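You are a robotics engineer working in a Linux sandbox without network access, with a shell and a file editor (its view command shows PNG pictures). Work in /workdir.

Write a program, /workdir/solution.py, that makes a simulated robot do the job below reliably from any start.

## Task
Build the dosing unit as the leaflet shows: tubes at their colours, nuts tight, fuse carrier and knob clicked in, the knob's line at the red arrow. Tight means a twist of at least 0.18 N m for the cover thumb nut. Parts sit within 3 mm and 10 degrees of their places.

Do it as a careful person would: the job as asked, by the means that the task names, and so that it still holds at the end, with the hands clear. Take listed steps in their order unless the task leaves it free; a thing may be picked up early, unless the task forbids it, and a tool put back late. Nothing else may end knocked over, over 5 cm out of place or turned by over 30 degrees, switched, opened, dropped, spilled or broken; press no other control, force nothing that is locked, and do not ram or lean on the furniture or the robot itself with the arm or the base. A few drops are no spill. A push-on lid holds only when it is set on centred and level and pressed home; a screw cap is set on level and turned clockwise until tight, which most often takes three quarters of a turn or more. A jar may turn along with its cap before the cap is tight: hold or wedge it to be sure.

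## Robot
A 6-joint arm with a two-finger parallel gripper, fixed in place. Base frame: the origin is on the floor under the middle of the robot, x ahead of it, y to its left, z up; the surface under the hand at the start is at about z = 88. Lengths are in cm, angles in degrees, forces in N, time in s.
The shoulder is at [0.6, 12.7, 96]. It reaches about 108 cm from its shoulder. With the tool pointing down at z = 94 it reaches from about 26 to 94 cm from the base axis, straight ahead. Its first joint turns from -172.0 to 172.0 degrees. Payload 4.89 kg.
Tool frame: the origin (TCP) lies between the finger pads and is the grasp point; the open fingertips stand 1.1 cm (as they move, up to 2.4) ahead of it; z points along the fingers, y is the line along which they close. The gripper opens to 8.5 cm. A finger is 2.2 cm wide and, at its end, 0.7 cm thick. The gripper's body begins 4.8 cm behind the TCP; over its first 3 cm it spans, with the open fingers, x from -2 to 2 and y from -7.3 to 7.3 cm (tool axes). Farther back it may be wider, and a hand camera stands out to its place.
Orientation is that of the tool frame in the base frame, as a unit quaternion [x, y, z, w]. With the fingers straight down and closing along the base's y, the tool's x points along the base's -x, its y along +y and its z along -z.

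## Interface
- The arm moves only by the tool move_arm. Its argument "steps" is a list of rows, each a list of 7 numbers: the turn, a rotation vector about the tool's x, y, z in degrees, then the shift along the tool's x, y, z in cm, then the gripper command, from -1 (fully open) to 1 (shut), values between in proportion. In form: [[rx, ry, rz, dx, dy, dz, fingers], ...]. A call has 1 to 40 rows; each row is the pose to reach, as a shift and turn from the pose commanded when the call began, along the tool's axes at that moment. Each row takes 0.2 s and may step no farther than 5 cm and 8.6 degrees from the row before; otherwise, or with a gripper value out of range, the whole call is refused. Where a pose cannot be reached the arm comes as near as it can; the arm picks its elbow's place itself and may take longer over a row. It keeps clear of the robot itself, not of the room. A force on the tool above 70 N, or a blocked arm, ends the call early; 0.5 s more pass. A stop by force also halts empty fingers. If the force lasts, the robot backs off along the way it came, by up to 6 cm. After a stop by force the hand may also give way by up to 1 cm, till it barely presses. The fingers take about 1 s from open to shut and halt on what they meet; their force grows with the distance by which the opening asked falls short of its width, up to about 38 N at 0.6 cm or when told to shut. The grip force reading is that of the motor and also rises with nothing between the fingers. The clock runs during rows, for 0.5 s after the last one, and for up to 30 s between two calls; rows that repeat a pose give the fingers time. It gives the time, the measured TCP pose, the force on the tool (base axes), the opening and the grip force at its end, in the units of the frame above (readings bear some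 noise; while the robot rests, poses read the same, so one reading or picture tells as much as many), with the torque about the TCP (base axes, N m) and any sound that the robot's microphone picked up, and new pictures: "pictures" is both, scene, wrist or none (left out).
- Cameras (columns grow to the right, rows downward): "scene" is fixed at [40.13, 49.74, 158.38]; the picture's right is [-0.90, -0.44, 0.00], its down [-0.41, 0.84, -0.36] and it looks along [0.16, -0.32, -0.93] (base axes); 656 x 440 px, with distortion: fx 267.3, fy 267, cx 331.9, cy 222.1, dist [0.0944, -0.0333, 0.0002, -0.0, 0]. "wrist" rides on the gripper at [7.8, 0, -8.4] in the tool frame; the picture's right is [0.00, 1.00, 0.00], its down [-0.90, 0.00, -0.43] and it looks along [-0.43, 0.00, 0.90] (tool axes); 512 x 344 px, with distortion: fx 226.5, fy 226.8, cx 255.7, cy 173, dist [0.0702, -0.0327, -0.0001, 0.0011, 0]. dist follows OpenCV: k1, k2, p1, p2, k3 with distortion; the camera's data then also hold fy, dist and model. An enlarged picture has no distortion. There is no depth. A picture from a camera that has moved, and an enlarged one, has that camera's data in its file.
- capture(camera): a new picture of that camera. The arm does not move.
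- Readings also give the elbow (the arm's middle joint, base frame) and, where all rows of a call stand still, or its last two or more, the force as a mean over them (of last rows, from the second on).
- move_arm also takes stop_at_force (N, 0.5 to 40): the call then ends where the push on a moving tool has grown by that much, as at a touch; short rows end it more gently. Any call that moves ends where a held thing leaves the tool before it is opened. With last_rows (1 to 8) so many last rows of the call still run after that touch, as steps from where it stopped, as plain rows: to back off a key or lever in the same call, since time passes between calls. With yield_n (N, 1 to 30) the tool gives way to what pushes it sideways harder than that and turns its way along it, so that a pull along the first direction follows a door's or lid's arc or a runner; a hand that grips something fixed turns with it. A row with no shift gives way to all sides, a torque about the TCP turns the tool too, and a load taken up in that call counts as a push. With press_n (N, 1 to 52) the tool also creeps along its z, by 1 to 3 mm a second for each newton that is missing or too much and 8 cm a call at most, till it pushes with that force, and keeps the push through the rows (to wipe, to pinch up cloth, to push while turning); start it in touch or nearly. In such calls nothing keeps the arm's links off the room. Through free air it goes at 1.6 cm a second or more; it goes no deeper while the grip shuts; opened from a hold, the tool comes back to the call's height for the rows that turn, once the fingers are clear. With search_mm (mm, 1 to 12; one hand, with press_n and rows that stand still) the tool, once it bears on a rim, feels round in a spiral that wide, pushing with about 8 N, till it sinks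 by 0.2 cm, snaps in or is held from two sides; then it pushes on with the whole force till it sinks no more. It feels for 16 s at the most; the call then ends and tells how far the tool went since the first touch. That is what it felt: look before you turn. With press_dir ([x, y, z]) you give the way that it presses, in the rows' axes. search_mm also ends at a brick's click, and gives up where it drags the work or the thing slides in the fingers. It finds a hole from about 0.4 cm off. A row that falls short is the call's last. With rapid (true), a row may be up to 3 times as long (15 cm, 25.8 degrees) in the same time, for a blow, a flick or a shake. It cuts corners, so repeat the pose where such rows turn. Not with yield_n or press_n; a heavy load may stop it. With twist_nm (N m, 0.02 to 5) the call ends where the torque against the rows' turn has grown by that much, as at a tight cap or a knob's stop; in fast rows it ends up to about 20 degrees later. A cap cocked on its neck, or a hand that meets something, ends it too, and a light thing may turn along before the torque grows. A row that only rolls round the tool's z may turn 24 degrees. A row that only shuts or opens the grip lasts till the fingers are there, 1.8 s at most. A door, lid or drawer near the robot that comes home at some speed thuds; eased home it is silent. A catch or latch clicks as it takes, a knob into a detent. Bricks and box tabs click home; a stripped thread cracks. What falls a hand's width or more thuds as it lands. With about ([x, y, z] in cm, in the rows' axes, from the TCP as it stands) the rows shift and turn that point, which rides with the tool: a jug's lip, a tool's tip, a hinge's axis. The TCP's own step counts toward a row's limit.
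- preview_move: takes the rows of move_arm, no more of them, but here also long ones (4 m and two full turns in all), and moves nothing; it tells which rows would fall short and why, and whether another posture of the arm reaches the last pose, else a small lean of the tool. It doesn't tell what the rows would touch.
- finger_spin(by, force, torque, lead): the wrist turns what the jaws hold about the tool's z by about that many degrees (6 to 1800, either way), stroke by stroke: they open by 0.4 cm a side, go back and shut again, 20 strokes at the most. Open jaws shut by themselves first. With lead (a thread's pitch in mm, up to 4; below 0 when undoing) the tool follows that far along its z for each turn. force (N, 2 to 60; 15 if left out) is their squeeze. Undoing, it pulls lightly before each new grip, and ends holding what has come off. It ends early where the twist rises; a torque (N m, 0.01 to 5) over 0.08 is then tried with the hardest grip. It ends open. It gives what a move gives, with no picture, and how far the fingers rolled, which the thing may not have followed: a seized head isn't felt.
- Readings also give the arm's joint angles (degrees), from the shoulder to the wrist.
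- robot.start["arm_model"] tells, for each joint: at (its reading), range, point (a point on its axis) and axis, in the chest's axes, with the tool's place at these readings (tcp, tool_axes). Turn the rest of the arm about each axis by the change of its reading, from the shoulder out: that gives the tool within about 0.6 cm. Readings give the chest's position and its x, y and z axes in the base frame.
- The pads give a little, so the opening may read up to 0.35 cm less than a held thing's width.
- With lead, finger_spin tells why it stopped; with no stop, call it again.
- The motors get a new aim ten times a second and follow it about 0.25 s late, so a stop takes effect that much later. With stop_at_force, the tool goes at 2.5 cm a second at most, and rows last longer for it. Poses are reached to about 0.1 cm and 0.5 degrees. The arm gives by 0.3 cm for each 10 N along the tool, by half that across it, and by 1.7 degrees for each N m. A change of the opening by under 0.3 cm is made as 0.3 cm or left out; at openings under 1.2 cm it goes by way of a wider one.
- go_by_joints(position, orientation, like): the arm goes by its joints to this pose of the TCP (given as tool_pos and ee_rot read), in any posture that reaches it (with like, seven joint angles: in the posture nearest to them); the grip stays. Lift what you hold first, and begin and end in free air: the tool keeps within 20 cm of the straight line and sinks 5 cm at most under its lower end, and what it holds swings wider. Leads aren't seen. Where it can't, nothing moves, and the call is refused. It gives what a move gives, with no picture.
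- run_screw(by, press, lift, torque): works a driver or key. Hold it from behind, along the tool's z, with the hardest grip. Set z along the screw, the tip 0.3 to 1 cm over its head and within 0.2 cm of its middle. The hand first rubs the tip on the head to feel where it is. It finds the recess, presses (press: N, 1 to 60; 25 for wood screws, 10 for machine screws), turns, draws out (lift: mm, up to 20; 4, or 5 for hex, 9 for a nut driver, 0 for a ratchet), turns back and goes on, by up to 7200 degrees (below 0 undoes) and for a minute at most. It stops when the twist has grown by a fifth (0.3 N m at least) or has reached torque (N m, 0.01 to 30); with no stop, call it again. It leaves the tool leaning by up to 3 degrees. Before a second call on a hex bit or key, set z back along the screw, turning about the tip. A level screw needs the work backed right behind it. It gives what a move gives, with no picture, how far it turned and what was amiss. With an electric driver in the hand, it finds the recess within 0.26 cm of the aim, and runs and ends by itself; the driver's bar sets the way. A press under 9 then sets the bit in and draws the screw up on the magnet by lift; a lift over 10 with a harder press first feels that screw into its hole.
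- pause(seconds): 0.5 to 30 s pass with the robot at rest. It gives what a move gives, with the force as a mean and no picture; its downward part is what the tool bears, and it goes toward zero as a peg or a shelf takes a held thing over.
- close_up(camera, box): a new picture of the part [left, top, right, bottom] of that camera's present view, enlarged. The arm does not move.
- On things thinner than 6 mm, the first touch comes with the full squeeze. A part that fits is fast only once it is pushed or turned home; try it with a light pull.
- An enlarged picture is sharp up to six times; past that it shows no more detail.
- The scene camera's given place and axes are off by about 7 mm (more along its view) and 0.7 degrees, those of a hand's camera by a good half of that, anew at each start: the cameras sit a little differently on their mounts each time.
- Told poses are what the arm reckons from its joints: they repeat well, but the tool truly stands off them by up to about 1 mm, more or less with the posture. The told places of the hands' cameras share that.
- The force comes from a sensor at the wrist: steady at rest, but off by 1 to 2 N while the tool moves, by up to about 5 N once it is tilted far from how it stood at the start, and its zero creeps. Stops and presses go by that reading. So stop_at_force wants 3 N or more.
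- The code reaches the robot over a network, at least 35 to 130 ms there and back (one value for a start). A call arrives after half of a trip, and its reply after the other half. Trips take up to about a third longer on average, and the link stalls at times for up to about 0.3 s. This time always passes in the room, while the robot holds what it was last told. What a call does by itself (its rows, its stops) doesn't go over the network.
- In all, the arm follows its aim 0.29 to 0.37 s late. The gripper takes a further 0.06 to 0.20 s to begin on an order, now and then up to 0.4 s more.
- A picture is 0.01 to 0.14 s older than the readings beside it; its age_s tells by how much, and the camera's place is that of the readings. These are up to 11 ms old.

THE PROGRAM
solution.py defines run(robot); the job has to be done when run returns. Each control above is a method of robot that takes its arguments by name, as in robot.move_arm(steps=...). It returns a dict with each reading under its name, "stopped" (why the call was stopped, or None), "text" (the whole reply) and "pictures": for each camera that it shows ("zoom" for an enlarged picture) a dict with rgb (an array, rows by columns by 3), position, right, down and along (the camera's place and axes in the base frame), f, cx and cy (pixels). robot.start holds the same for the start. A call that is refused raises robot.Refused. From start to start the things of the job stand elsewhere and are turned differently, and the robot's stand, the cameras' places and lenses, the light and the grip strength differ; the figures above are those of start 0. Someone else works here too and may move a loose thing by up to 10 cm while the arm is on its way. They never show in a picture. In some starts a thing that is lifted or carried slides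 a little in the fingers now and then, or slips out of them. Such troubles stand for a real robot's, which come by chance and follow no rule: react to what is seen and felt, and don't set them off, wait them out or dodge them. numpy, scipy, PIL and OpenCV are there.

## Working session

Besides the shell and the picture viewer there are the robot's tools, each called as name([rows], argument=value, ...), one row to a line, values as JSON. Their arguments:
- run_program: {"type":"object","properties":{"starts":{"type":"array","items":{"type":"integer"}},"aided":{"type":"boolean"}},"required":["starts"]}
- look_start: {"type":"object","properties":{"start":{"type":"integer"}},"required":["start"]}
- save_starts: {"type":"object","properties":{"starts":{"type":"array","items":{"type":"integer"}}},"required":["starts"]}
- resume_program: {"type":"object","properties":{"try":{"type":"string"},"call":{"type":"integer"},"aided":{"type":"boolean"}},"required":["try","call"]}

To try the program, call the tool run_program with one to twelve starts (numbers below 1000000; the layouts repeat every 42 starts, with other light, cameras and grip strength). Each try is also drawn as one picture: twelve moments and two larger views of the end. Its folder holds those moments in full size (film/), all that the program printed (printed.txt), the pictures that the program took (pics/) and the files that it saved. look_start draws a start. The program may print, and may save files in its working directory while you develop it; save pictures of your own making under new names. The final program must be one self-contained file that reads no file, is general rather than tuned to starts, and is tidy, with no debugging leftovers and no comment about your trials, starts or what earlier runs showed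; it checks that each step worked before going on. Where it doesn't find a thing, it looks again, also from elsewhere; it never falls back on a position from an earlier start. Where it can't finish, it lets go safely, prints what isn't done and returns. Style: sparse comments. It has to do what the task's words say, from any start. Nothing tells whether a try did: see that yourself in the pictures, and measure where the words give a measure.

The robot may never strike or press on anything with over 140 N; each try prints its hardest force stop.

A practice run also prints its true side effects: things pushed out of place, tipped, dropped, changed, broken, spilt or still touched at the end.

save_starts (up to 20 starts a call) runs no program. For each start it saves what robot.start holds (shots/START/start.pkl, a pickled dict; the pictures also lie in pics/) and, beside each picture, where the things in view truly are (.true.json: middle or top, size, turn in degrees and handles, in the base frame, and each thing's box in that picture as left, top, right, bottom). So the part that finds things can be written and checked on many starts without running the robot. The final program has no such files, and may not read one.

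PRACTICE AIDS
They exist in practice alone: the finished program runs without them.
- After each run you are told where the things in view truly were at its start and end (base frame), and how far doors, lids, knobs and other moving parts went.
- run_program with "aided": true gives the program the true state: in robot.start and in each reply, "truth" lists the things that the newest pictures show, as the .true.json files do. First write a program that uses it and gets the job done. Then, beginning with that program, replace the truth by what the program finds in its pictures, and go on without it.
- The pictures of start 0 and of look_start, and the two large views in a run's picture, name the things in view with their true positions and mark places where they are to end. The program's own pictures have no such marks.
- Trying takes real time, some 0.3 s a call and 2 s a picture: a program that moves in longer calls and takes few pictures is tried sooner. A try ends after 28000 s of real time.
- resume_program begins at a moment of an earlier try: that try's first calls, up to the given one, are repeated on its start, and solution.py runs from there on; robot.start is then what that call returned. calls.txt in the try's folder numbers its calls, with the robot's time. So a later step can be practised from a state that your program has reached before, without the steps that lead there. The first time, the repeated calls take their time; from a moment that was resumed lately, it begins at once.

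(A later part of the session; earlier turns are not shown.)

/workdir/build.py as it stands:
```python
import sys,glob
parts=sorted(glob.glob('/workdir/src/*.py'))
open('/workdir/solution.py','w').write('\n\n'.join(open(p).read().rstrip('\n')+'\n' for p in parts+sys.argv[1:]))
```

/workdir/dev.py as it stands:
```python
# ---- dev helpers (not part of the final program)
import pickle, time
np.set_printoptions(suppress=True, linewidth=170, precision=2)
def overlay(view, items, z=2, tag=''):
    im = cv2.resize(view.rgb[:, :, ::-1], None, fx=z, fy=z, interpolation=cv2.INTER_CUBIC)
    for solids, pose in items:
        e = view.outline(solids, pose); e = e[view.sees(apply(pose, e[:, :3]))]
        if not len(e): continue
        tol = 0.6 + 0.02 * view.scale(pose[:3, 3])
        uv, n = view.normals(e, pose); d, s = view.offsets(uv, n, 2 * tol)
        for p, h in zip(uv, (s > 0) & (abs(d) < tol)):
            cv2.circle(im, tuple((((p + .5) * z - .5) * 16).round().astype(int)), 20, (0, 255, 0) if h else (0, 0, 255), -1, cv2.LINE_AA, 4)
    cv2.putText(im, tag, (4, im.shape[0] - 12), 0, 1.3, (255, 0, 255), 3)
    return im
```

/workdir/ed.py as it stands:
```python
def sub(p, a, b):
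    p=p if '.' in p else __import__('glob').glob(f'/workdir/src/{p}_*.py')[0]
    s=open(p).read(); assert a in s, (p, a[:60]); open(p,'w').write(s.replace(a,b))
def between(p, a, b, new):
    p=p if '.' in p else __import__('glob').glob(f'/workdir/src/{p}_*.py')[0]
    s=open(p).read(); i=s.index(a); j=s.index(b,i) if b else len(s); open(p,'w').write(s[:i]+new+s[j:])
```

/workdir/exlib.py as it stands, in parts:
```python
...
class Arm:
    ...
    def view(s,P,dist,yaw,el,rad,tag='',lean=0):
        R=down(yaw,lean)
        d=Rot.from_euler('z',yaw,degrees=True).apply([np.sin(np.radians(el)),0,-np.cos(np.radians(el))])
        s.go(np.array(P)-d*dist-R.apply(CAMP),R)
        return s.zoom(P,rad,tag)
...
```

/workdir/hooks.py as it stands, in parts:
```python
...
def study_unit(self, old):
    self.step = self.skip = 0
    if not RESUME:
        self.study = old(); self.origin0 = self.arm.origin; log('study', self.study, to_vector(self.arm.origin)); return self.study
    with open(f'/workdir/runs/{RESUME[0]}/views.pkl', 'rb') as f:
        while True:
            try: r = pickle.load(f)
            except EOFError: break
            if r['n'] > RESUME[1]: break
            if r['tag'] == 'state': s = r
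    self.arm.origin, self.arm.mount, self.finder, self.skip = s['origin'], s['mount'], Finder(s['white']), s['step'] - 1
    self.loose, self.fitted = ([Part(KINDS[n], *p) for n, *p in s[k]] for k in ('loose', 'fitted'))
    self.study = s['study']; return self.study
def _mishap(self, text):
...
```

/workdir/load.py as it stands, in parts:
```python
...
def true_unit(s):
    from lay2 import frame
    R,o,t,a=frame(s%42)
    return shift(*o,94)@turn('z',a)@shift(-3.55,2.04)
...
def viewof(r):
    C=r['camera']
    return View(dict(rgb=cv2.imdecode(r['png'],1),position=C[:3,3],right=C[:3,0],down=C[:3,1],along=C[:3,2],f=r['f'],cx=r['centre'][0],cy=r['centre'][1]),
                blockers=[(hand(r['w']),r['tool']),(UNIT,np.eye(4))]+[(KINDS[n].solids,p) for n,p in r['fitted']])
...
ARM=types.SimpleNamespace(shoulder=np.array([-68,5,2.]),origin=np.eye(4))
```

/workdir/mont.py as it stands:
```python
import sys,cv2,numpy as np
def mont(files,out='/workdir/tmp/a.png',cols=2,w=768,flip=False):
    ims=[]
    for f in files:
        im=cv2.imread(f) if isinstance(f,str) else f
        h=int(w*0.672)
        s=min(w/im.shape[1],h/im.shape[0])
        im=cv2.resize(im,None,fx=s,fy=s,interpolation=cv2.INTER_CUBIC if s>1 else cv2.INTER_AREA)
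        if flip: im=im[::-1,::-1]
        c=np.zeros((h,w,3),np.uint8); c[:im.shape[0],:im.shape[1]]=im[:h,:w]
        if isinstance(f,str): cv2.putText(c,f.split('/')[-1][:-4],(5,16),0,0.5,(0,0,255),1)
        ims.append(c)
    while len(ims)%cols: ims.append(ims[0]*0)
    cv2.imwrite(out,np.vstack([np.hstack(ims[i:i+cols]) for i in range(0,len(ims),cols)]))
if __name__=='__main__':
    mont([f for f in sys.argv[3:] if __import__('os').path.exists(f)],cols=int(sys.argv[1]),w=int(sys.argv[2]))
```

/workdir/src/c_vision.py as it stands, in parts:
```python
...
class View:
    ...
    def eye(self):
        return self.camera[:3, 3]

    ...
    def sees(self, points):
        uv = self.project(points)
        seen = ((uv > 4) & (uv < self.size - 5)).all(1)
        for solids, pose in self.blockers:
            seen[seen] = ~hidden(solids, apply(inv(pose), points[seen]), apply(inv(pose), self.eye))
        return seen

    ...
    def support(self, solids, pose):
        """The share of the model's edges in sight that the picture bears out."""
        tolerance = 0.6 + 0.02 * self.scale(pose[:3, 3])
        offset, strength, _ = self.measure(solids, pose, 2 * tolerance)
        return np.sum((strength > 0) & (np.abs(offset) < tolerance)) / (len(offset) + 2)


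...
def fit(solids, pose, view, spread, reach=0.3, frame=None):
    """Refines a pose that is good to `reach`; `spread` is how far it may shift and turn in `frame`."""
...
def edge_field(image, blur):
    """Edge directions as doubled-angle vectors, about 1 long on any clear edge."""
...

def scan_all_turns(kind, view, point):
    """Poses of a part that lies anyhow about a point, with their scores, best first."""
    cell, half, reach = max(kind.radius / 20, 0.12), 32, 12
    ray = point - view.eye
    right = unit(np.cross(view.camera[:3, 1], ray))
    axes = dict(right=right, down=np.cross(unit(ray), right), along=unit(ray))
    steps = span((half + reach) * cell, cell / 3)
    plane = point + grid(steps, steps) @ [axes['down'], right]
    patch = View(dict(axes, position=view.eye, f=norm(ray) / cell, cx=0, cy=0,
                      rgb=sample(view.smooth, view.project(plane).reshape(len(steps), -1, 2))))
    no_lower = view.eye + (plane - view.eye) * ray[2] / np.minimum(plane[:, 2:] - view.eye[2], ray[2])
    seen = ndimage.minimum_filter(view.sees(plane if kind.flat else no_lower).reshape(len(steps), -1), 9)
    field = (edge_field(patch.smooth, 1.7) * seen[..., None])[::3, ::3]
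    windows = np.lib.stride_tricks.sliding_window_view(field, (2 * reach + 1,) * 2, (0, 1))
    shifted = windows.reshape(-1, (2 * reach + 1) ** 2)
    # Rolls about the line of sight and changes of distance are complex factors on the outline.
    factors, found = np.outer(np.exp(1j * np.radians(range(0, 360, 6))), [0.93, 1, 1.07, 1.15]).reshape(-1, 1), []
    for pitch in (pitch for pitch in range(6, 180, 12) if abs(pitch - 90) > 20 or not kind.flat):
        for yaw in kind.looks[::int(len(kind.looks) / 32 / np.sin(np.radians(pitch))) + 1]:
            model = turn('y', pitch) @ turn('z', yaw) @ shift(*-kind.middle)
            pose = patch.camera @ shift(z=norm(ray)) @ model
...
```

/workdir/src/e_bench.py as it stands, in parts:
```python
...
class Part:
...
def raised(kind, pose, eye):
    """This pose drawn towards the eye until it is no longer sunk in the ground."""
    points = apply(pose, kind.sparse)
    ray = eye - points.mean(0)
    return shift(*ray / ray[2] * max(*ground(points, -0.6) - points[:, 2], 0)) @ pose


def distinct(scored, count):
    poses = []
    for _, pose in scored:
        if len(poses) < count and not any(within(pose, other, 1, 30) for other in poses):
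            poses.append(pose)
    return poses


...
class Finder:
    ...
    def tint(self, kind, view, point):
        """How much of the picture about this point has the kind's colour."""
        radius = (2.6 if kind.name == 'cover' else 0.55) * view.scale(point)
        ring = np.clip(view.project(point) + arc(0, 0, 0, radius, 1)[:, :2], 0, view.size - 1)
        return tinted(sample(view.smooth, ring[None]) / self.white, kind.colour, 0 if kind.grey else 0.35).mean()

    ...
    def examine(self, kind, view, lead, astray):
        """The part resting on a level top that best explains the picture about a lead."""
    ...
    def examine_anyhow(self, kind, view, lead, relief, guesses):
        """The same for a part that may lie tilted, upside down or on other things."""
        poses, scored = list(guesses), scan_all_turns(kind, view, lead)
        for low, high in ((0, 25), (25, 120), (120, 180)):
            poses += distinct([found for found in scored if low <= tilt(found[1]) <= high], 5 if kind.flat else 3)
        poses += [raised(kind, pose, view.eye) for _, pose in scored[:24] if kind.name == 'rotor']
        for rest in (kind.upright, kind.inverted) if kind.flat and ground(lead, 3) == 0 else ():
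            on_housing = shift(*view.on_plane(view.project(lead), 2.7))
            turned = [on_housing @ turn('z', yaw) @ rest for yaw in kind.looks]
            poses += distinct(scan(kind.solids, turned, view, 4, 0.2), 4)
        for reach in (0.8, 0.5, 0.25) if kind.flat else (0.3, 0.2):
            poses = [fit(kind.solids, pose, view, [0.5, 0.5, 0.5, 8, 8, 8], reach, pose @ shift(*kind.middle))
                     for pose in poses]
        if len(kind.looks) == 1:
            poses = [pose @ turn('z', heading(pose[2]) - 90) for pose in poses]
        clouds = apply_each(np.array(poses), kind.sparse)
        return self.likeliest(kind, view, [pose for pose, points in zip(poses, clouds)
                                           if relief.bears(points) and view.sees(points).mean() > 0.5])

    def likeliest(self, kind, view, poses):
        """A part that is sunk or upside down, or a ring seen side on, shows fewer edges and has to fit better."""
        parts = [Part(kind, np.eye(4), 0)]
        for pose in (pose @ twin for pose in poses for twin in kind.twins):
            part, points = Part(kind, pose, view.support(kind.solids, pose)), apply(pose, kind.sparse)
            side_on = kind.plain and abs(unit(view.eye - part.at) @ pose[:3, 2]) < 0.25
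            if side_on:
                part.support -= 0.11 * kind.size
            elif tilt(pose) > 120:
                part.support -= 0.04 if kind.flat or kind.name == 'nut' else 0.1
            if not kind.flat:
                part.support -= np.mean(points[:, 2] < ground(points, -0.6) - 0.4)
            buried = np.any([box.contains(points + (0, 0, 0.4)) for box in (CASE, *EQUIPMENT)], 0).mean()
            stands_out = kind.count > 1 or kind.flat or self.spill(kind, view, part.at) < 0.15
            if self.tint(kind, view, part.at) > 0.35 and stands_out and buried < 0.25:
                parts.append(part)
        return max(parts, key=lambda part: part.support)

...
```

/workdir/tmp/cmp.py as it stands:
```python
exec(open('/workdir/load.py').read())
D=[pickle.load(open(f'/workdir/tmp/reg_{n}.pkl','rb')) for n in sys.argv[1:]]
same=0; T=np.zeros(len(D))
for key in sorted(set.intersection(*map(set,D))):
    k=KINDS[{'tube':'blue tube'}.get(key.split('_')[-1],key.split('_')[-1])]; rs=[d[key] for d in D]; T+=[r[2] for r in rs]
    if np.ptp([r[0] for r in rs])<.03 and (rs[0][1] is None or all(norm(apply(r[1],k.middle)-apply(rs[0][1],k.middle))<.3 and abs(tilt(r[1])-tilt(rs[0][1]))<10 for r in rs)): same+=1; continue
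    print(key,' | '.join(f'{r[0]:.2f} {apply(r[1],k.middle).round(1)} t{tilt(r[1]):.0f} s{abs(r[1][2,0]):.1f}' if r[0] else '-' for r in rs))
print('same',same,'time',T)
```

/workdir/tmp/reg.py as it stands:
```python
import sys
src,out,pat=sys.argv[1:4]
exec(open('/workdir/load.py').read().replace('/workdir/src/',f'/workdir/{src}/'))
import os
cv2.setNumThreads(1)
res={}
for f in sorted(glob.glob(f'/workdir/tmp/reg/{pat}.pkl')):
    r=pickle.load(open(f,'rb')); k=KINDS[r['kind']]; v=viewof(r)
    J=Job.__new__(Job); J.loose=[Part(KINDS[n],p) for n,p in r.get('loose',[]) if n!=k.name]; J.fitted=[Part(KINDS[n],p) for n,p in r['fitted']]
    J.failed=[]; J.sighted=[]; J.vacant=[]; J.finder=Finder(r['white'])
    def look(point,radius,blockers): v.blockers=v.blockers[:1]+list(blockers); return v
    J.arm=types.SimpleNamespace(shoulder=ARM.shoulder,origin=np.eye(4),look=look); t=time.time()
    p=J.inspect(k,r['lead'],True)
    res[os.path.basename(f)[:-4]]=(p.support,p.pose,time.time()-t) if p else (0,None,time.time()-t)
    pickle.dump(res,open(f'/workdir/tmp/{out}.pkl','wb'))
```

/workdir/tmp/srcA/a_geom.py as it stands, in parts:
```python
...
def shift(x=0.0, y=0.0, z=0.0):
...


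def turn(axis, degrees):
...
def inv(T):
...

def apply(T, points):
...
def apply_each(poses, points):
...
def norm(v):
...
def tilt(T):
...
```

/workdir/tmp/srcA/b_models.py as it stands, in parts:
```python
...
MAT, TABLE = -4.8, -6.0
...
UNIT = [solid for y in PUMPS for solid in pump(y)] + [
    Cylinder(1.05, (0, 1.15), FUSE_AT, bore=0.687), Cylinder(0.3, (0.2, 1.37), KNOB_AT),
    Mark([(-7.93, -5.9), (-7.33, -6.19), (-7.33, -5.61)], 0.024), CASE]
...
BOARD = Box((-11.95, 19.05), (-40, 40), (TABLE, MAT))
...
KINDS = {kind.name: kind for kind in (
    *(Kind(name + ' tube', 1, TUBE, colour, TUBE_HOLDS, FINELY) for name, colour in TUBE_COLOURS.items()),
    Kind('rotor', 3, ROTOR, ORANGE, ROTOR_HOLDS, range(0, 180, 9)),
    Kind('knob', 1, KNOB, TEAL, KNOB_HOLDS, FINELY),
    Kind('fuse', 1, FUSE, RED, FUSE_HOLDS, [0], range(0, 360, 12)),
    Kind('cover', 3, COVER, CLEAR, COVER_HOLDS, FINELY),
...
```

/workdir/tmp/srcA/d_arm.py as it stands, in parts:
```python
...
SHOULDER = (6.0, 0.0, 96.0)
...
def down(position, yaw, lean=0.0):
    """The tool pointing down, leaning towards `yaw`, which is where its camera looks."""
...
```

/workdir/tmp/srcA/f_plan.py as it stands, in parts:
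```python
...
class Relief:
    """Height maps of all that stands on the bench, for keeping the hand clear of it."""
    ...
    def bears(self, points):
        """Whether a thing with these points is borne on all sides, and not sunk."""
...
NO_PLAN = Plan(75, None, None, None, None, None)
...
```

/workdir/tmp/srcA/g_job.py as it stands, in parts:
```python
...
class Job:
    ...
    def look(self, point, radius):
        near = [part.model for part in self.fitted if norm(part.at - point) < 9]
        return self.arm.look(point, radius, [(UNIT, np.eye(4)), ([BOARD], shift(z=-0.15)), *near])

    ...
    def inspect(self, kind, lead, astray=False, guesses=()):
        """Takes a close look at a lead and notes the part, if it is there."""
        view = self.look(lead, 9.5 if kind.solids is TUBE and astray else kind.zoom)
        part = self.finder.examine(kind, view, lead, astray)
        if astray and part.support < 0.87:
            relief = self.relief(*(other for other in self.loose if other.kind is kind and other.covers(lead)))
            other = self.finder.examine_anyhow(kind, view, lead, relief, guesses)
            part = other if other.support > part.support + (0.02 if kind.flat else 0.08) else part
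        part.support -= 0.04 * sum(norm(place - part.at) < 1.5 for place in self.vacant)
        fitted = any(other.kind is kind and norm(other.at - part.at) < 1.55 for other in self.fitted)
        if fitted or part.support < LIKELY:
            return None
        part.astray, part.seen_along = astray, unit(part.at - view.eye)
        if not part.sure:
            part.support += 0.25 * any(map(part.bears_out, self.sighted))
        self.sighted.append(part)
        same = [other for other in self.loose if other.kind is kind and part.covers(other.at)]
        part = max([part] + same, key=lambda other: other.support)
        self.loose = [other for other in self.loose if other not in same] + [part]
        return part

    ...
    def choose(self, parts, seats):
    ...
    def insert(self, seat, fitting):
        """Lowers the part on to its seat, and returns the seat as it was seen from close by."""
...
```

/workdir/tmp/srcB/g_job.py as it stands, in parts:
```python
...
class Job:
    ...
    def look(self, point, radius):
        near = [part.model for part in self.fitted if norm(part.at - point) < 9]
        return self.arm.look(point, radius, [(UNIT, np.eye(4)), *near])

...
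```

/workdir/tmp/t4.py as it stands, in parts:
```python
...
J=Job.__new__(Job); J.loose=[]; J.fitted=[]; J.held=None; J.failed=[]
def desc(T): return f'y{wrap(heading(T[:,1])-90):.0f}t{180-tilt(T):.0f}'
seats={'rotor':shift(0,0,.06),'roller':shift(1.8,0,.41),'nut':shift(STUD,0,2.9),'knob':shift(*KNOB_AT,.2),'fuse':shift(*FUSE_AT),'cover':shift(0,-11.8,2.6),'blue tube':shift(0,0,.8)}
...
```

View /workdir/tmp/a.png

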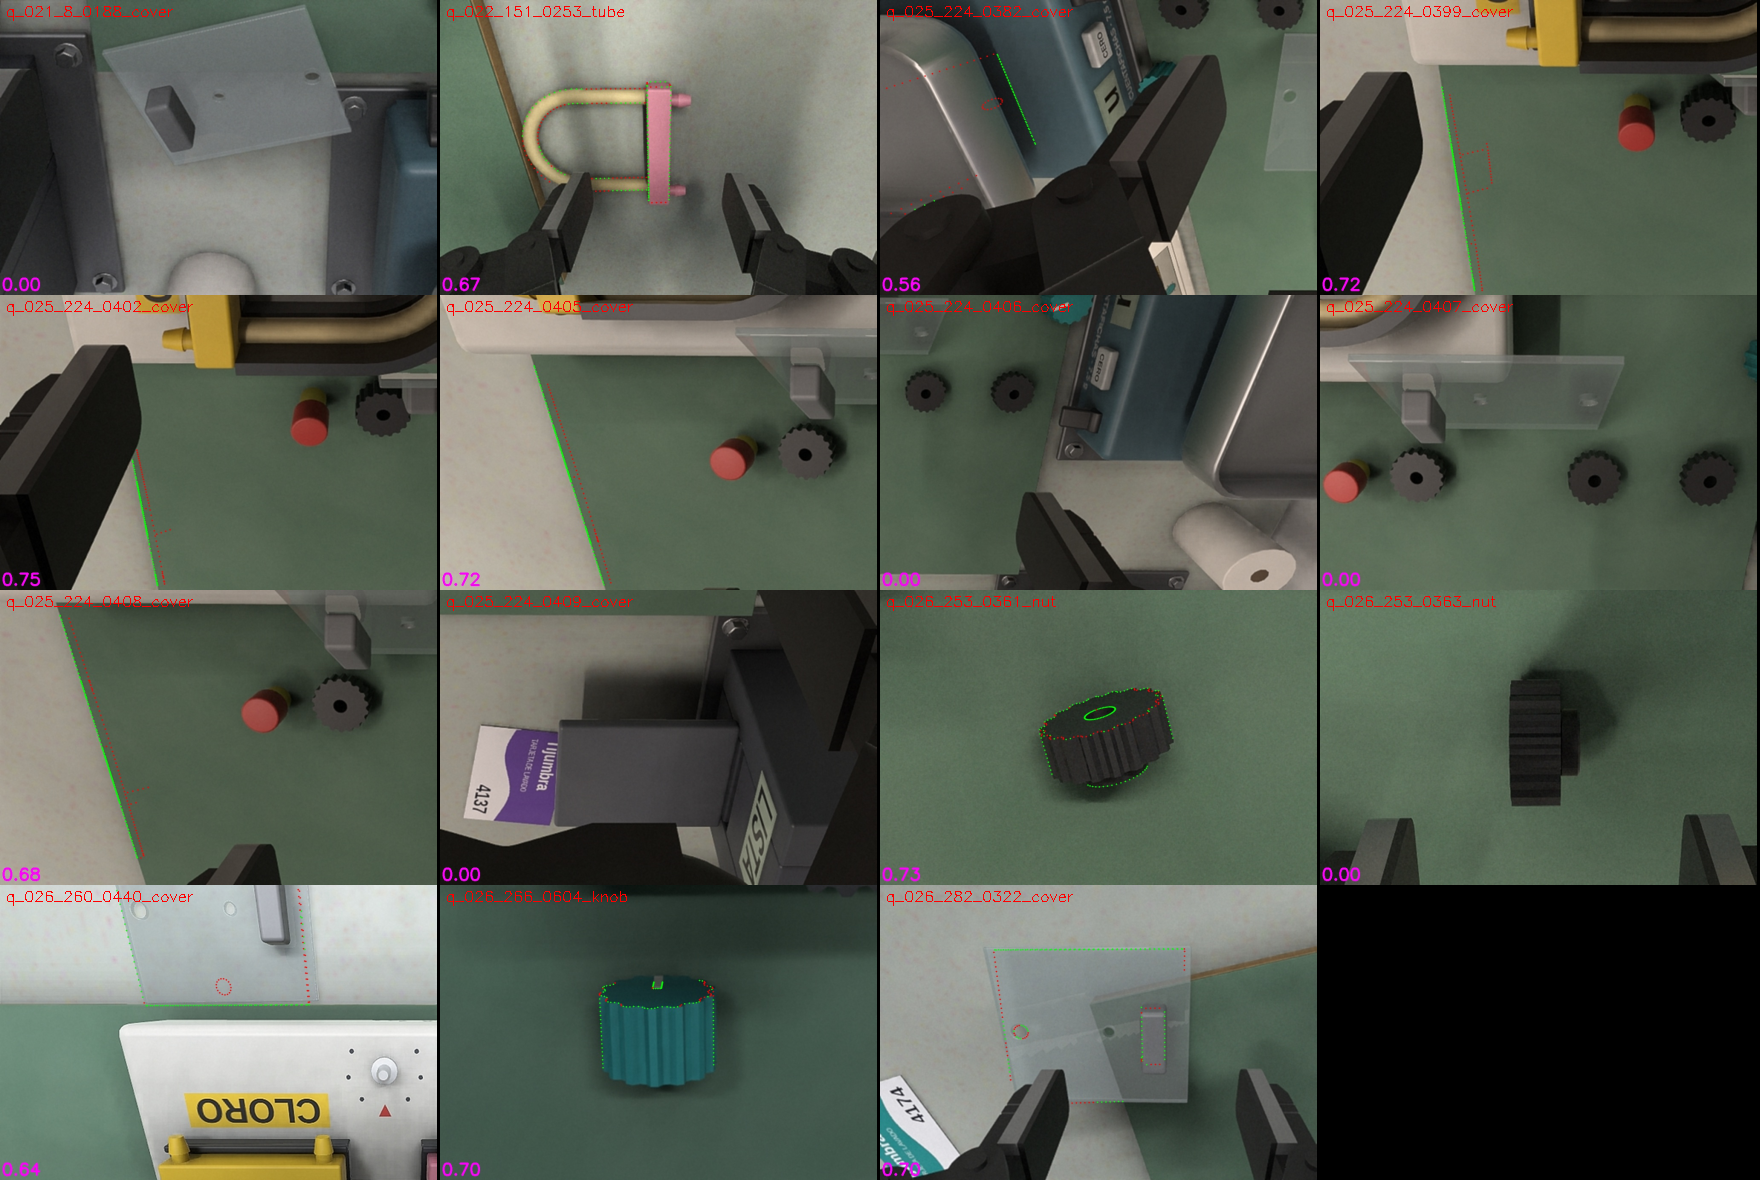

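```bash
cd /workdir && export OMP_NUM_THREADS=1 OPENBLAS_NUM_THREADS=1 && cat > tmp/t38.py <<'E'
exec(open('/workdir/load.py').read())
D=pickle.load(open('tmp/reg_old.pkl','rb')); N=pickle.load(open('tmp/reg_N.pkl','rb')); k=KINDS['cover']
for key in D:
    if '025_224' in key and 'cover' in key:
        r=pickle.load(open(f'tmp/reg/{key}.pkl','rb'))
        if norm(r['lead'][:2]-(3,-19))<9: print(key,r['lead'],r['camera'][:3,3],*(f'| {x[0]:.2f} {apply(x[1],k.middle)} t{tilt(x[1]):.0f}' if x[0] else '| -' for x in (D[key],N[key])))
E
python3 tmp/t38.py; grep -E "^(glance|STUCK|MISHAP)" runs/025_start224/log.txt | sed -n '/312/,$p' | head -30 | cut -c1-60 | tr '\n' ';'
```

```text
025_224_0330_cover [  7.22 -22.21  -4.5 ] [  3.   -12.61  20.85] | - | -
025_224_0342_cover [  9.03 -18.44  -4.5 ] [-27.81 -29.93  20.82] | - | -
025_224_0350_cover [ -3.39 -20.83  -4.5 ] [ -5.08 -30.6   20.82] | - | -
025_224_0361_cover [  8.61 -15.85  -4.5 ] [ -2.49 -18.54  20.84] | - | -
025_224_0375_cover [  2.54 -18.42  -4.5 ] [-12.14 -31.75  20.82] | - | -
025_224_0381_cover [  3.83 -17.54   0.2 ] [  3.45 -35.73  20.8 ] | - | -
025_224_0383_cover [  7.73 -14.82  -4.5 ] [  3.45 -35.73  20.8 ] | - | -
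025_224_0407_cover [  6.97 -21.02  -4.5 ] [  7.1  -14.27  20.85] | - | -
025_224_0412_cover [  6.87 -26.02  -4.5 ] [ 7.09 11.74 20.79] | - | -
MISHAP 312 it left the fingers;glance 318 ['cover'];glance 324 ['cover'];glance 328 ['cover'];glance 333 ['cover'];glance 336 ['cover'];glance 338 ['cover'];glance 341 ['cover'];glance 344 ['cover'];glance 346 ['cover'];glance 352 ['cover'];glance 354 ['cover'];glance 356 ['cover'];glance 359 ['cover'];glance 364 ['cover'];glance 370 ['cover'];glance 373 ['cover'];glance 377 ['cover'];glance 379 ['cover'];glance 385 ['cover'];glance 388 ['cover'];glance 390 ['cover'];glance 392 ['cover'];glance 394 ['cover'];glance 396 ['cover'];glance 398 ['cover'];glance 401 ['cover'];glance 404 ['cover'];glance 411 ['cover'];glance 414 ['cover'];
```

```bash
cd /workdir && export OMP_NUM_THREADS=1 OPENBLAS_NUM_THREADS=1 && R=runs/025_start224; python3 mont.py 4 440 $R/o0330_ex* $R/o0342_ex* $R/o0350_ex* $R/o0375_ex* $R/o0381_ex* $R/o0383_ex* $R/o0318_gl* $R/o0346_gl* $R/o0373_gl* $R/o0379_gl* $R/o0377_gl* $R/o0344_gl*
```

```text
(no output)
```

View /workdir/tmp/a.png

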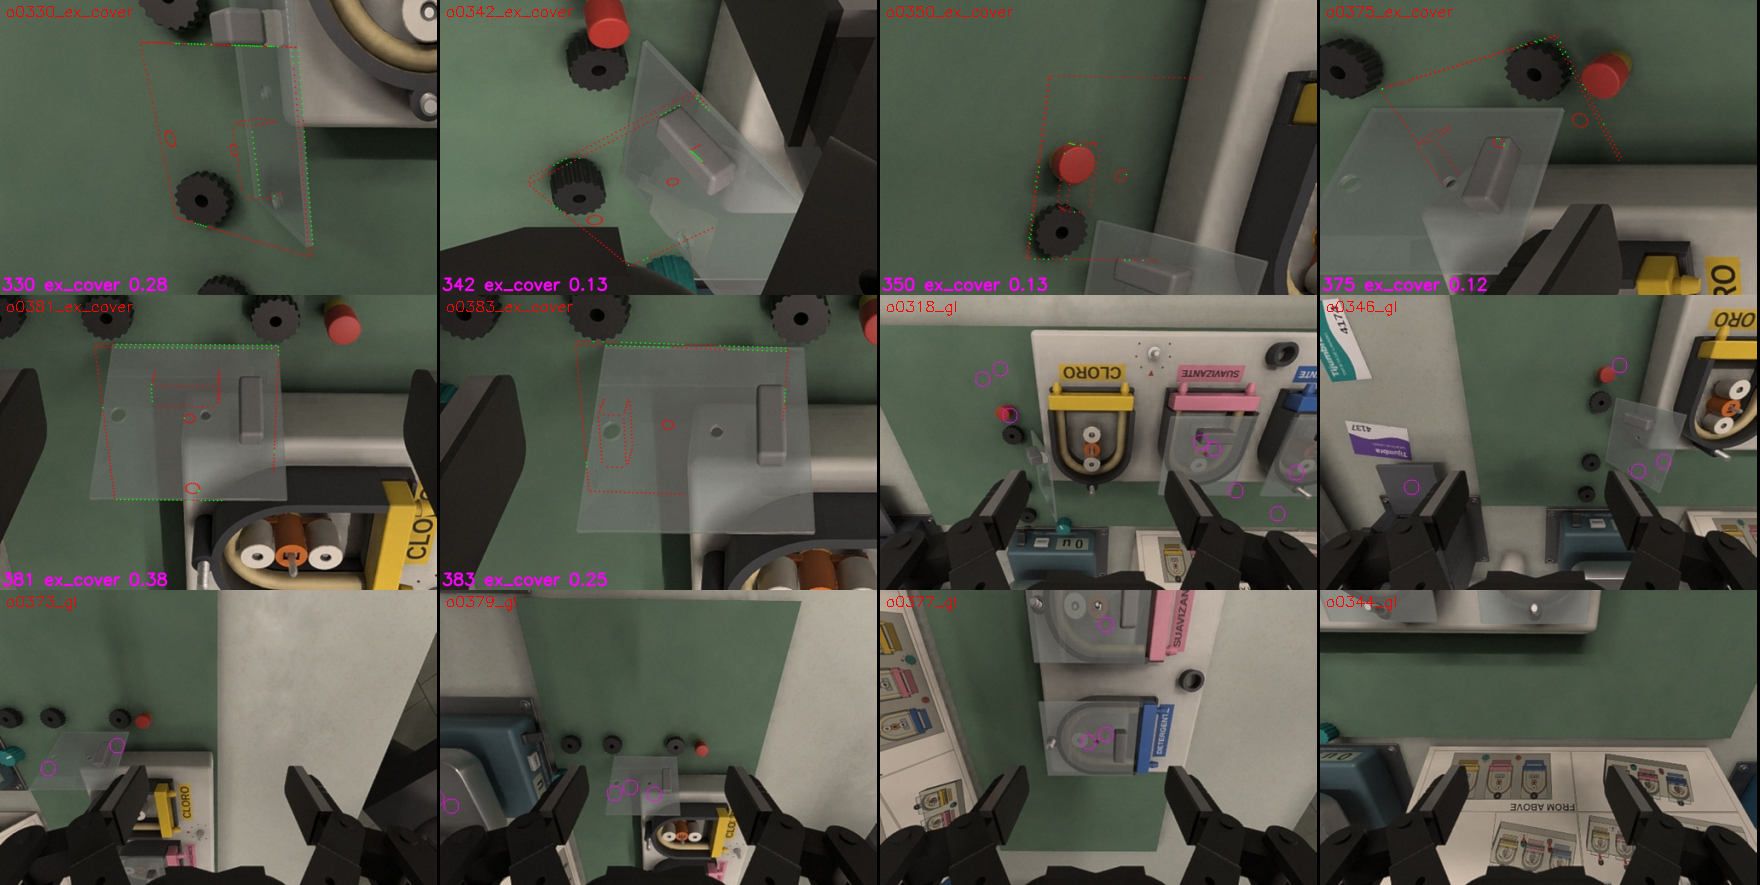

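```bash
cd /workdir && export OMP_NUM_THREADS=1 OPENBLAS_NUM_THREADS=1 && cat > tmp/t37.py <<'E'
exec(open('/workdir/load.py').read())
for key in ('025_224_0381_cover','025_224_0383_cover','025_224_0375_cover','025_224_0407_cover'):
    r=pickle.load(open(f'tmp/reg/{key}.pkl','rb')); k=KINDS[r['kind']]; v=viewof(r); F=Finder(r['white'])
    rel=Relief([Part(KINDS[n],p) for n,p in r['fitted']],ARM,[])
    print(key,'lead',r['lead'],'eye',v.eye)
    sc=scan_all_turns(k,v,r['lead'])
    for low,high in ((25,120),):
        for g in distinct([x for x in sc if low<=tilt(x[1])<=high],5):
            g0=g
            for reach in (0.8, 0.5, 0.25): g=fit(k.solids,g,v,[.5,.5,.5,8,8,8],reach,g@shift(*k.middle))
            P=apply(g,k.sparse); at=apply(g,k.middle)
            print('   ',apply(g0,k.middle),round(tilt(g0)),'->',at,round(tilt(g)),[int(100*v.support(k.solids,g@t)) for t in k.twins],'bears',rel.bears(P),'sees',v.sees(P).mean().round(2),'tint',F.tint(k,v,at).round(2))
E
timeout 550 python3 tmp/t37.py
```

```text
025_224_0381_cover lead [  3.83 -17.54   0.2 ] eye [  3.45 -35.73  20.8 ]
    [  0.55 -16.32   3.62] 27 -> [  0.56 -17.03   4.18] 27 [35, 30, 30, 33] bears True sees 0.99 tint 0.23
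    [  0.55 -16.54   3.43] 27 -> [  0.6  -16.66   3.66] 22 [38, 33, 37, 37] bears True sees 0.99 tint 0.25
    [  1.13 -16.1    3.83] 25 -> [  1.08 -15.71   3.56] 28 [17, 15, 16, 16] bears True sees 0.92 tint 0.25
    [  1.46 -13.14   1.28] 29 -> [  1.37 -13.24   1.39] 27 [45, 47, 38, 42] bears True sees 0.39 tint 0.3
    [  0.35 -15.19   2.21] 27 -> [  0.39 -15.29   2.39] 25 [25, 20, 22, 22] bears True sees 0.76 tint 0.24
025_224_0383_cover lead [  7.73 -14.82  -4.5 ] eye [  3.45 -35.73  20.8 ]
    [  6.08 -17.7   -4.33] 29 -> [  6.16 -17.86  -4.38] 30 [44, 41, 35, 45] bears True sees 0.79 tint 1.0
    [  5.3  -17.66  -1.61] 28 -> [  5.34 -17.99  -1.1 ] 27 [35, 33, 36, 36] bears True sees 0.78 tint 1.0
    [  7.16 -15.28  -8.24] 29 -> [  7.22 -15.17  -8.25] 26 [42, 37, 38, 43] bears False sees 0.88 tint 1.0
    [  6.81 -15.02  -4.82] 34 -> [  7.02 -15.14  -4.74] 34 [30, 28, 29, 28] bears True sees 0.77 tint 0.99
    [  5.84 -17.69  -1.54] 41 -> [  5.61 -17.73  -1.36] 37 [39, 38, 33, 35] bears True sees 0.64 tint 1.0
025_224_0375_cover lead [  2.54 -18.42  -4.5 ] eye [-12.14 -31.75  20.82]
    [  0.07 -20.37  -6.96] 29 -> [ -0.12 -20.24  -7.05] 32 [11, 8, 9, 10] bears False sees 1.0 tint 0.5
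    [ -1.51 -20.94  -5.5 ] 33 -> [ -1.58 -20.75  -5.5 ] 35 [13, 10, 10, 9] bears False sees 1.0 tint 0.41
    [  0.09 -19.31  -9.46] 28 -> [  0.04 -19.29  -9.41] 29 [15, 12, 12, 12] bears False sees 1.0 tint 0.45
    [  0.4  -19.98  -9.63] 77 -> [  0.42 -19.63  -9.98] 78 [18, 14, 14, 13] bears False sees 1.0 tint 0.61
    [  1.9  -20.61  -9.1 ] 49 -> [  1.89 -20.75  -9.13] 53 [22, 17, 17, 11] bears False sees 1.0 tint 0.43
025_224_0407_cover lead [  6.97 -21.02  -4.5 ] eye [  7.1  -14.27  20.85]
    [  6.95 -20.22  -6.75] 53 -> [  6.71 -19.88  -6.67] 56 [28, 22, 22, 20] bears False sees 0.98 tint 0.84
    [  8.35 -20.93  -0.99] 63 -> [  8.64 -20.88  -1.25] 70 [28, 23, 22, 24] bears False sees 1.0 tint 0.74
    [ 10.   -23.15  -5.99] 99 -> [ 10.29 -23.22  -5.88] 98 [10, 5, 7, 7] bears False sees 1.0 tint 0.51
    [  6.33 -19.2   -4.98] 51 -> [  6.24 -18.98  -4.24] 59 [55, 48, 44, 47] bears True sees 0.85 tint 0.75
    [  6.65 -20.11  -4.74] 52 -> [  6.47 -19.99  -5.04] 53 [24, 21, 20, 23] bears False sees 0.96 tint 0.87
```

```bash
cd /workdir && export OMP_NUM_THREADS=1 OPENBLAS_NUM_THREADS=1 && sed -i "s/    sc=scan_all_turns(k,v,r\['lead'\])/    b=v.blockers; v.blockers=b[:1]; sc=scan_all_turns(k,v,v.on_plane(v.project(r['lead']),-1.5)); v.blockers=b/" tmp/t37.py && timeout 550 python3 tmp/t37.py
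```

```text
025_224_0381_cover lead [  3.83 -17.54   0.2 ] eye [  3.45 -35.73  20.8 ]
    [  5.32 -18.43  -0.98] 59 -> [  5.21 -18.47  -1.02] 61 [70, 64, 52, 52] bears True sees 1.0 tint 1.0
    [  0.51 -16.57   3.15] 25 -> [  0.39 -16.72   3.24] 27 [16, 14, 17, 16] bears True sees 0.87 tint 0.26
    [  0.06 -13.46   0.71] 27 -> [  0.07 -13.33   0.57] 22 [28, 31, 32, 28] bears False sees 0.32 tint 0.25
    [  0.28 -14.91   2.03] 25 -> [  0.16 -14.92   1.98] 21 [28, 24, 22, 21] bears True sees 0.69 tint 0.24
    [  0.38 -13.46   0.72] 25 -> [  0.08 -13.95   0.89] 26 [27, 19, 23, 23] bears True sees 0.44 tint 0.26
025_224_0383_cover lead [  7.73 -14.82  -4.5 ] eye [  3.45 -35.73  20.8 ]
    [  3.53 -16.23  -4.11] 109 -> [  3.72 -15.81  -4.38] 110 [54, 52, 49, 46] bears False sees 0.36 tint 1.0
    [  5.26 -18.87  -0.63] 54 -> [  5.2  -18.48  -1.01] 61 [72, 65, 53, 53] bears True sees 1.0 tint 1.0
    [  5.37 -17.45  -1.93] 56 -> [  5.2  -18.48  -0.99] 61 [69, 64, 51, 51] bears True sees 1.0 tint 1.0
    [  5.69 -17.47  -1.89] 34 -> [  5.78 -17.15  -2.34] 33 [32, 32, 39, 36] bears True sees 0.75 tint 1.0
    [  5.25 -18.65  -0.45] 111 -> [  5.22 -18.19  -1.15] 120 [67, 68, 51, 51] bears True sees 0.92 tint 1.0
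025_224_0375_cover lead [  2.54 -18.42  -4.5 ] eye [-12.14 -31.75  20.82]
    [ -1.68 -21.39  -3.67] 76 -> [ -1.65 -21.43  -3.65] 76 [19, 17, 12, 12] bears True sees 0.99 tint 0.41
    [ -0.89 -20.91  -5.67] 28 -> [ -0.9  -20.99  -5.3 ] 32 [18, 13, 14, 15] bears True sees 1.0 tint 0.44
    [ -1.19 -20.54  -5.65] 89 -> [ -1.16 -20.78  -5.24] 88 [20, 14, 15, 14] bears True sees 1.0 tint 0.44
    [ -0.58 -21.28  -5.68] 91 -> [ -0.62 -21.28  -5.49] 89 [18, 12, 13, 12] bears True sees 0.96 tint 0.61
    [ -2.1  -22.65  -2.22] 104 -> [ -1.92 -22.88  -2.09] 104 [29, 24, 23, 28] bears True sees 0.96 tint 0.71
025_224_0407_cover lead [  6.97 -21.02  -4.5 ] eye [  7.1  -14.27  20.85]
    [  5.36 -17.87   1.  ] 99 -> [  5.51 -17.83   1.12] 100 [10, 10, 8, 9] bears True sees 0.8 tint 0.62
    [  6.97 -20.02  -3.36] 52 -> [  7.   -19.89  -2.79] 52 [19, 17, 14, 17] bears True sees 1.0 tint 0.87
    [  6.11 -19.83  -0.03] 39 -> [  6.05 -19.85  -0.34] 39 [17, 14, 16, 18] bears True sees 1.0 tint 0.93
    [  3.22 -19.63  -1.64] 101 -> [  3.36 -19.57  -1.42] 102 [19, 21, 18, 16] bears True sees 0.9 tint 0.82
    [  5.23 -18.14  -0.48] 99 -> [  5.71 -18.01  -0.38] 100 [16, 15, 12, 12] bears True sees 0.73 tint 0.64
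```

```bash
cd /workdir && export OMP_NUM_THREADS=1 OPENBLAS_NUM_THREADS=1 && cat > tmp/e1.py <<'E'
import sys; sys.path.insert(0,'.')
from ed import *
sub('c','''def scan_all_turns(kind, view, point):
    """Poses of a part that lies anyhow about a point, with their scores, best first."""
''','''def scan_all_turns(kind, view, point, level):
    """Scored poses of a part that lies anyhow about a point and that nothing under `level` hides, best first."""
''')
between('c',"    no_lower = view.eye","    field = (edge_field(patch","""    no_lower = view.eye + (plane - view.eye) * np.clip((level - view.eye[2]) / (plane[:, 2:] - view.eye[2]), 0.5, 1)
    seen = ndimage.minimum_filter(view.sees(no_lower).reshape(len(steps), -1), 9)
""")
between('e',"        poses, scored = list(guesses)","        for rest in (kind.upright, kind.inverted) if kind.flat","""        poses = list(guesses)
        for level in (-np.inf, 5) if kind.flat else [lead[2]]:
            scored = scan_all_turns(kind, view, lead, level)
            poses += [raised(kind, pose, view.eye) for _, pose in scored[:24] if kind.name == 'rotor']
            for low, high in ((0, 25), (25, 120), (120, 180)):
                poses += distinct([found for found in scored if low <= tilt(found[1]) <= high], 3)
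""")
sub('e',"""        clouds = apply_each(np.array(poses), kind.sparse)
""","""        clouds, share = apply_each(np.array(poses), kind.sparse), 0.6 if kind.flat else 0.5
""")
sub('e',"view.sees(points).mean() > 0.5","view.sees(points).mean() > share")
sub('e',"""            if not kind.flat:
                part.support -= np.mean""","""            if kind.name == 'rotor':
                part.support -= np.mean""")
sub('e',"side_on = kind.plain and abs(","side_on = (kind.grey or kind.flat) and abs(")
sub('e',"A part that is sunk or upside down, or a ring seen side on, shows fewer edges and has to fit better.","A part that is sunk, upside down or seen side on shows fewer of its marks and has to fit better.")
sub('g',"[(UNIT, np.eye(4)), ([BOARD], shift(z=-0.15)), *near])","[(UNIT, np.eye(4)), *near])")
sub('g',"""        part = self.finder.examine(kind, view, lead, astray)
""","""        if astray and not kind.flat:
            view.blockers.append(([BOARD], shift(z=-0.15)))
        part = self.finder.examine(kind, view, lead, astray)
""")
E
python3 tmp/e1.py; rm -rf tmp/srcA && cp -r src tmp/srcA && (python3 tmp/reg.py tmp/srcA reg_N1 '02[0-3]*_[ctnkf]*' & python3 tmp/reg.py tmp/srcA reg_N2 '02[4-8]*_[ctnkf]*'; wait); python3 -c "
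import pickle; d={**pickle.load(open('/workdir/tmp/reg_N1.pkl','rb')),**pickle.load(open('/workdir/tmp/reg_N2.pkl','rb'))}; pickle.dump(d,open('/workdir/tmp/reg_M.pkl','wb'))"; python3 tmp/cmp.py old M > tmp/cmp.txt; wc -l tmp/cmp.txt
```

```text
Still running in the background as job /tmp/bash_jobs.1000/2b0ee809f74d (pid 6544).
```

```bash
cd /workdir; while pgrep -f tmp/reg.p[y] >/dev/null; do sleep 5; done; sleep 8; cat tmp/cmp.txt | tr -s ' '
```

```text
025_211_0391_nut 0.55 [-4.5 -5.3 3.7] t50 s0.7 | -
025_211_0393_nut - | 0.56 [-2.9 -5.5 3.4] t50 s0.7
025_224_0381_cover - | 0.71 [ 5.2 -18.5 -1. ] t61 s0.0
025_224_0383_cover - | 0.71 [ 5.2 -18.5 -1. ] t61 s0.0
025_224_0535_nut 0.83 [20.2 5.7 -4.8] t54 s0.7 | 0.91 [20.2 5.7 -4.8] t53 s0.8
025_224_0537_nut 0.80 [20.2 5.7 -4.8] t53 s0.8 | 0.91 [20.2 5.7 -4.8] t53 s0.8
026_253_0361_nut 0.79 [10.7 22.6 -3.7] t90 s0.9 | 0.73 [10.7 22.6 -3.7] t90 s0.9
026_266_0604_knob 0.80 [ 10.5 -14.3 -4.2] t90 s1.0 | 0.74 [ 10.5 -14.3 -4.2] t90 s1.0
same 260 time [1150.82 1765.42]
```

```bash
cd /workdir && export OMP_NUM_THREADS=1 OPENBLAS_NUM_THREADS=1 && cat > tmp/t39.py <<'E'
exec(open('/workdir/tmp/t4.py').read().split("if __name__")[0])
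U=true_unit(224); J.arm=types.SimpleNamespace(shoulder=apply(inv(U),SHOULDER),pose=down((0,0,12),0),origin=U)
r=pickle.load(open('tmp/reg/025_224_0381_cover.pkl','rb')); T=pickle.load(open('tmp/reg_M.pkl','rb'))['025_224_0381_cover'][1]
J.fitted=[Part(KINDS[a],p) for a,p in r['fitted']]; others=[Part(KINDS[a],p) for a,p in r['loose'] if a!='cover']
n=sys.argv[1]; k=KINDS[n]
cases=[('real',T)]*(n=='cover')
for side,(edge,yaw) in dict(right=((-2,-17.6),-90),front=((-11.38,-8),180),back=((5.78,6),0),left=((-2,17.6),90)).items():
  if side==('left' if n=='cover' else 'right'): continue
  for flip in (0,180):
    for spin in (0,90,180):
        R=turn('y',60)@turn('z',spin)@turn('x',flip); P=apply(R,k.dense); dz=MAT-P[:,2].min(); P[:,2]+=dz
        dx=-P[P[:,2]<0,0].min()
        cases.append((f'{side} f{flip} s{spin}',shift(*edge)@turn('z',yaw)@shift(dx,0,dz)@R))
for name,pose in cases:
    part=Part(k,pose); part.astray=True; J.loose=[part]+others*(name=='real'); t=time.time()
    p=J.choose([part],[seats[n]])
    print(name,'NONE' if p is NO_PLAN else f'w{p.width:.2f} c{p.cost:.1f} {desc(part.pose@p.grip)} -> {p.goal[:3,3].round()} t{tilt(p.goal):.0f}',f'{time.time()-t:.0f}s',flush=True)
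E
(timeout 550 python3 tmp/t39.py cover > tmp/o1.txt & timeout 550 python3 tmp/t39.py 'blue tube' > tmp/o2.txt; wait); cat tmp/o1.txt; echo; cat tmp/o2.txt
```

```text
real w1.20 c16.2 y90t31 -> [-22. -26.  -6.] t0 1s
right f0 s0 w3.00 c15.9 y-90t50 -> [ -3. -31.  -5.] t0 1s
right f0 s90 w1.20 c15.7 y-90t40 -> [-22. -12.  -6.] t0 1s
right f0 s180 w3.00 c15.7 y-90t50 -> [-21.  -1.  -6.] t0 1s
right f180 s0 w8.40 c41.8 y90t10 -> [-21.  -1.  -1.] t60 2s
right f180 s90 NONE 7s
right f180 s180 w8.40 c61.6 y-90t60 -> [-21.  -1.  -5.] t172 6s
front f0 s0 w3.00 c15.5 y0t50 -> [-20. -12.  -6.] t0 1s
front f0 s90 w1.20 c15.4 y0t40 -> [-21.  13.  -6.] t0 1s
front f0 s180 w3.00 c15.5 y0t40 -> [-22.  -0.  -6.] t0 1s
front f180 s0 w8.40 c39.9 y0t30 -> [-22.  12.  -1.] t60 3s
front f180 s90 NONE 6s
front f180 s180 w8.40 c60.7 y180t60 -> [-22.  12.  -5.] t172 6s
back f0 s0 w3.00 c20.8 y0t15 -> [-4. 26. -5.] t0 1s
back f0 s90 w1.20 c16.1 y0t15 -> [-3. 25. -5.] t0 1s
back f0 s180 NONE 6s
back f180 s0 NONE 7s
back f180 s90 NONE 6s
back f180 s180 NONE 6s

front f0 s0 w0.85 c16.7 y0t40 -> [-26. -12.  -6.] t0 3s
front f0 s90 w1.40 c15.3 y0t30 -> [-22. -31.  -6.] t0 1s
front f0 s180 w0.85 c16.9 y0t30 -> [-17.  16.  -6.] t0 2s
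front f180 s0 w7.98 c35.7 y0t30 -> [-19.  12.  -3.] t60 4s
front f180 s90 w1.40 c53.4 y0t30 -> [-22. -31.  -5.] t172 6s
front f180 s180 w0.85 c51.1 y0t30 -> [-18.  17.  -5.] t172 3s
back f0 s0 NONE 9s
back f0 s90 w1.40 c15.6 y0t15 -> [-4. 31. -5.] t0 1s
back f0 s180 NONE 9s
back f180 s0 NONE 9s
back f180 s90 NONE 9s
back f180 s180 NONE 9s
left f0 s0 w0.85 c17.0 y-90t40 -> [-2. 31. -5.] t0 2s
left f0 s90 w1.40 c15.7 y90t30 -> [-8. 33. -5.] t0 2s
left f0 s180 w0.85 c17.2 y-90t30 -> [-4. 27. -5.] t0 1s
left f180 s0 w0.85 c49.4 y-90t30 -> [-18.  17.  -5.] t172 3s
left f180 s90 w1.40 c53.7 y90t30 -> [-22.   5.  -5.] t172 5s
left f180 s180 w0.85 c51.4 y-90t30 -> [-4. 27. -4.] t172 3s
```

```bash
cd /workdir && sed -i "s/^RESUME = .*/RESUME = ('028_start345', 106)/; s/^DROP_P = .*/DROP_P = 0/; s/^LAST = .*/LAST = 3/; s/    self.study = s\['study'\]; return self.study/    self.study = s['study']; self.origin0 = self.arm.origin; return self.study/" hooks.py && python3 build.py dev.py hooks.py && sed -n 100,110p runs/028_start345/calls.txt | cut -c1-150
```

```text
100 154.2 s move_arm
101 156.0 s move_arm
102 157.4 s move_arm
103 162.1 s move_arm
104 163.7 s move_arm
105 164.9 s move_arm
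106 168.2 s move_arm
107 168.3 s close_up
108 172.8 s move_arm
109 173.0 s close_up
110 173.1 s close_up
```

resume_program(try="028_start345", call=106, aided=true)

```text
start 345: the program ran to its end; ended at 415 s after 79 calls; force stops 1, the hardest at 70 N; side effects: none; picture: runs/029_start345/film.png
truly, at the start (base frame, cm): pump rotor middle [77.4, 7.3, 90.2], turned 152.0 degrees; pump roller middle [59.5, 19.8, 90.0], turned -90.0 degrees; pump roller middle [64.5, 19.8, 90.0], turned -90.0 degrees; detergent tube cartridge middle [83.0, 31.1, 90.0], turned -180.0 degrees; pump cover middle [50.4, -27.6, 89.5], turned 118.0 degrees; pump rotor middle [83.5, 1.5, 90.2], turned 10.0 degrees; pump roller middle [69.5, 19.8, 90.0], turned -90.0 degrees; pump roller middle [74.5, 19.8, 90.0], turned -90.0 degrees; softener tube cartridge middle [51.4, 32.6, 88.8], turned -174.0 degrees; pump cover middle [72.0, -35.8, 90.0], turned 0.0 degrees; pump rotor middle [78.2, -12.4, 90.2], turned -165.0 degrees; pump roller middle [78.6, 16.3, 90.0], turned 153.0 degrees; pump roller middle [83.5, 17.1, 90.0], turned 144.0 degrees; bleach tube cartridge middle [72.0, 31.1, 90.0], turned -180.0 degrees; pump cover middle [84.7, -36.4, 90.0], turned 41.0 degrees; cover thumb nut middle [73.2, -26.9, 89.9], turned 106.0 degrees
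truly, at the end (base frame, cm): pump rotor middle [68.5, -3.0, 95.1], turned -90.0 degrees; pump roller middle [59.5, 19.8, 90.0], turned -90.0 degrees; pump roller middle [64.5, 19.8, 90.0], turned -90.0 degrees; detergent tube cartridge middle [83.0, 31.1, 90.0], turned -180.0 degrees; pump cover middle [50.4, -27.6, 89.4], turned 118.0 degrees; pump rotor middle [68.5, 8.8, 95.1], turned 90.0 degrees; pump roller middle [69.5, 19.8, 90.0], turned -90.0 degrees; pump roller middle [74.5, 19.8, 90.0], turned -90.0 degrees; softener tube cartridge middle [51.8, 42.6, 88.8], turned -176.0 degrees; pump cover middle [72.0, -35.8, 90.0], turned 0.0 degrees; pump rotor middle [68.5, -14.8, 95.1], turned 90.0 degrees; pump roller middle [78.6, 16.3, 90.0], turned 153.0 degrees; pump roller middle [83.5, 17.1, 90.0], turned 144.0 degrees; bleach tube cartridge middle [72.0, 31.1, 90.0], turned -180.0 degrees; pump cover middle [84.7, -36.4, 90.0], turned 41.0 degrees; cover thumb nut middle [73.2, -26.9, 89.9], turned 106.0 degrees
rotor: it is no longer there
rotor: the fingers did not close on it
rotor: the fingers did not close on it
DONE 3 3
```

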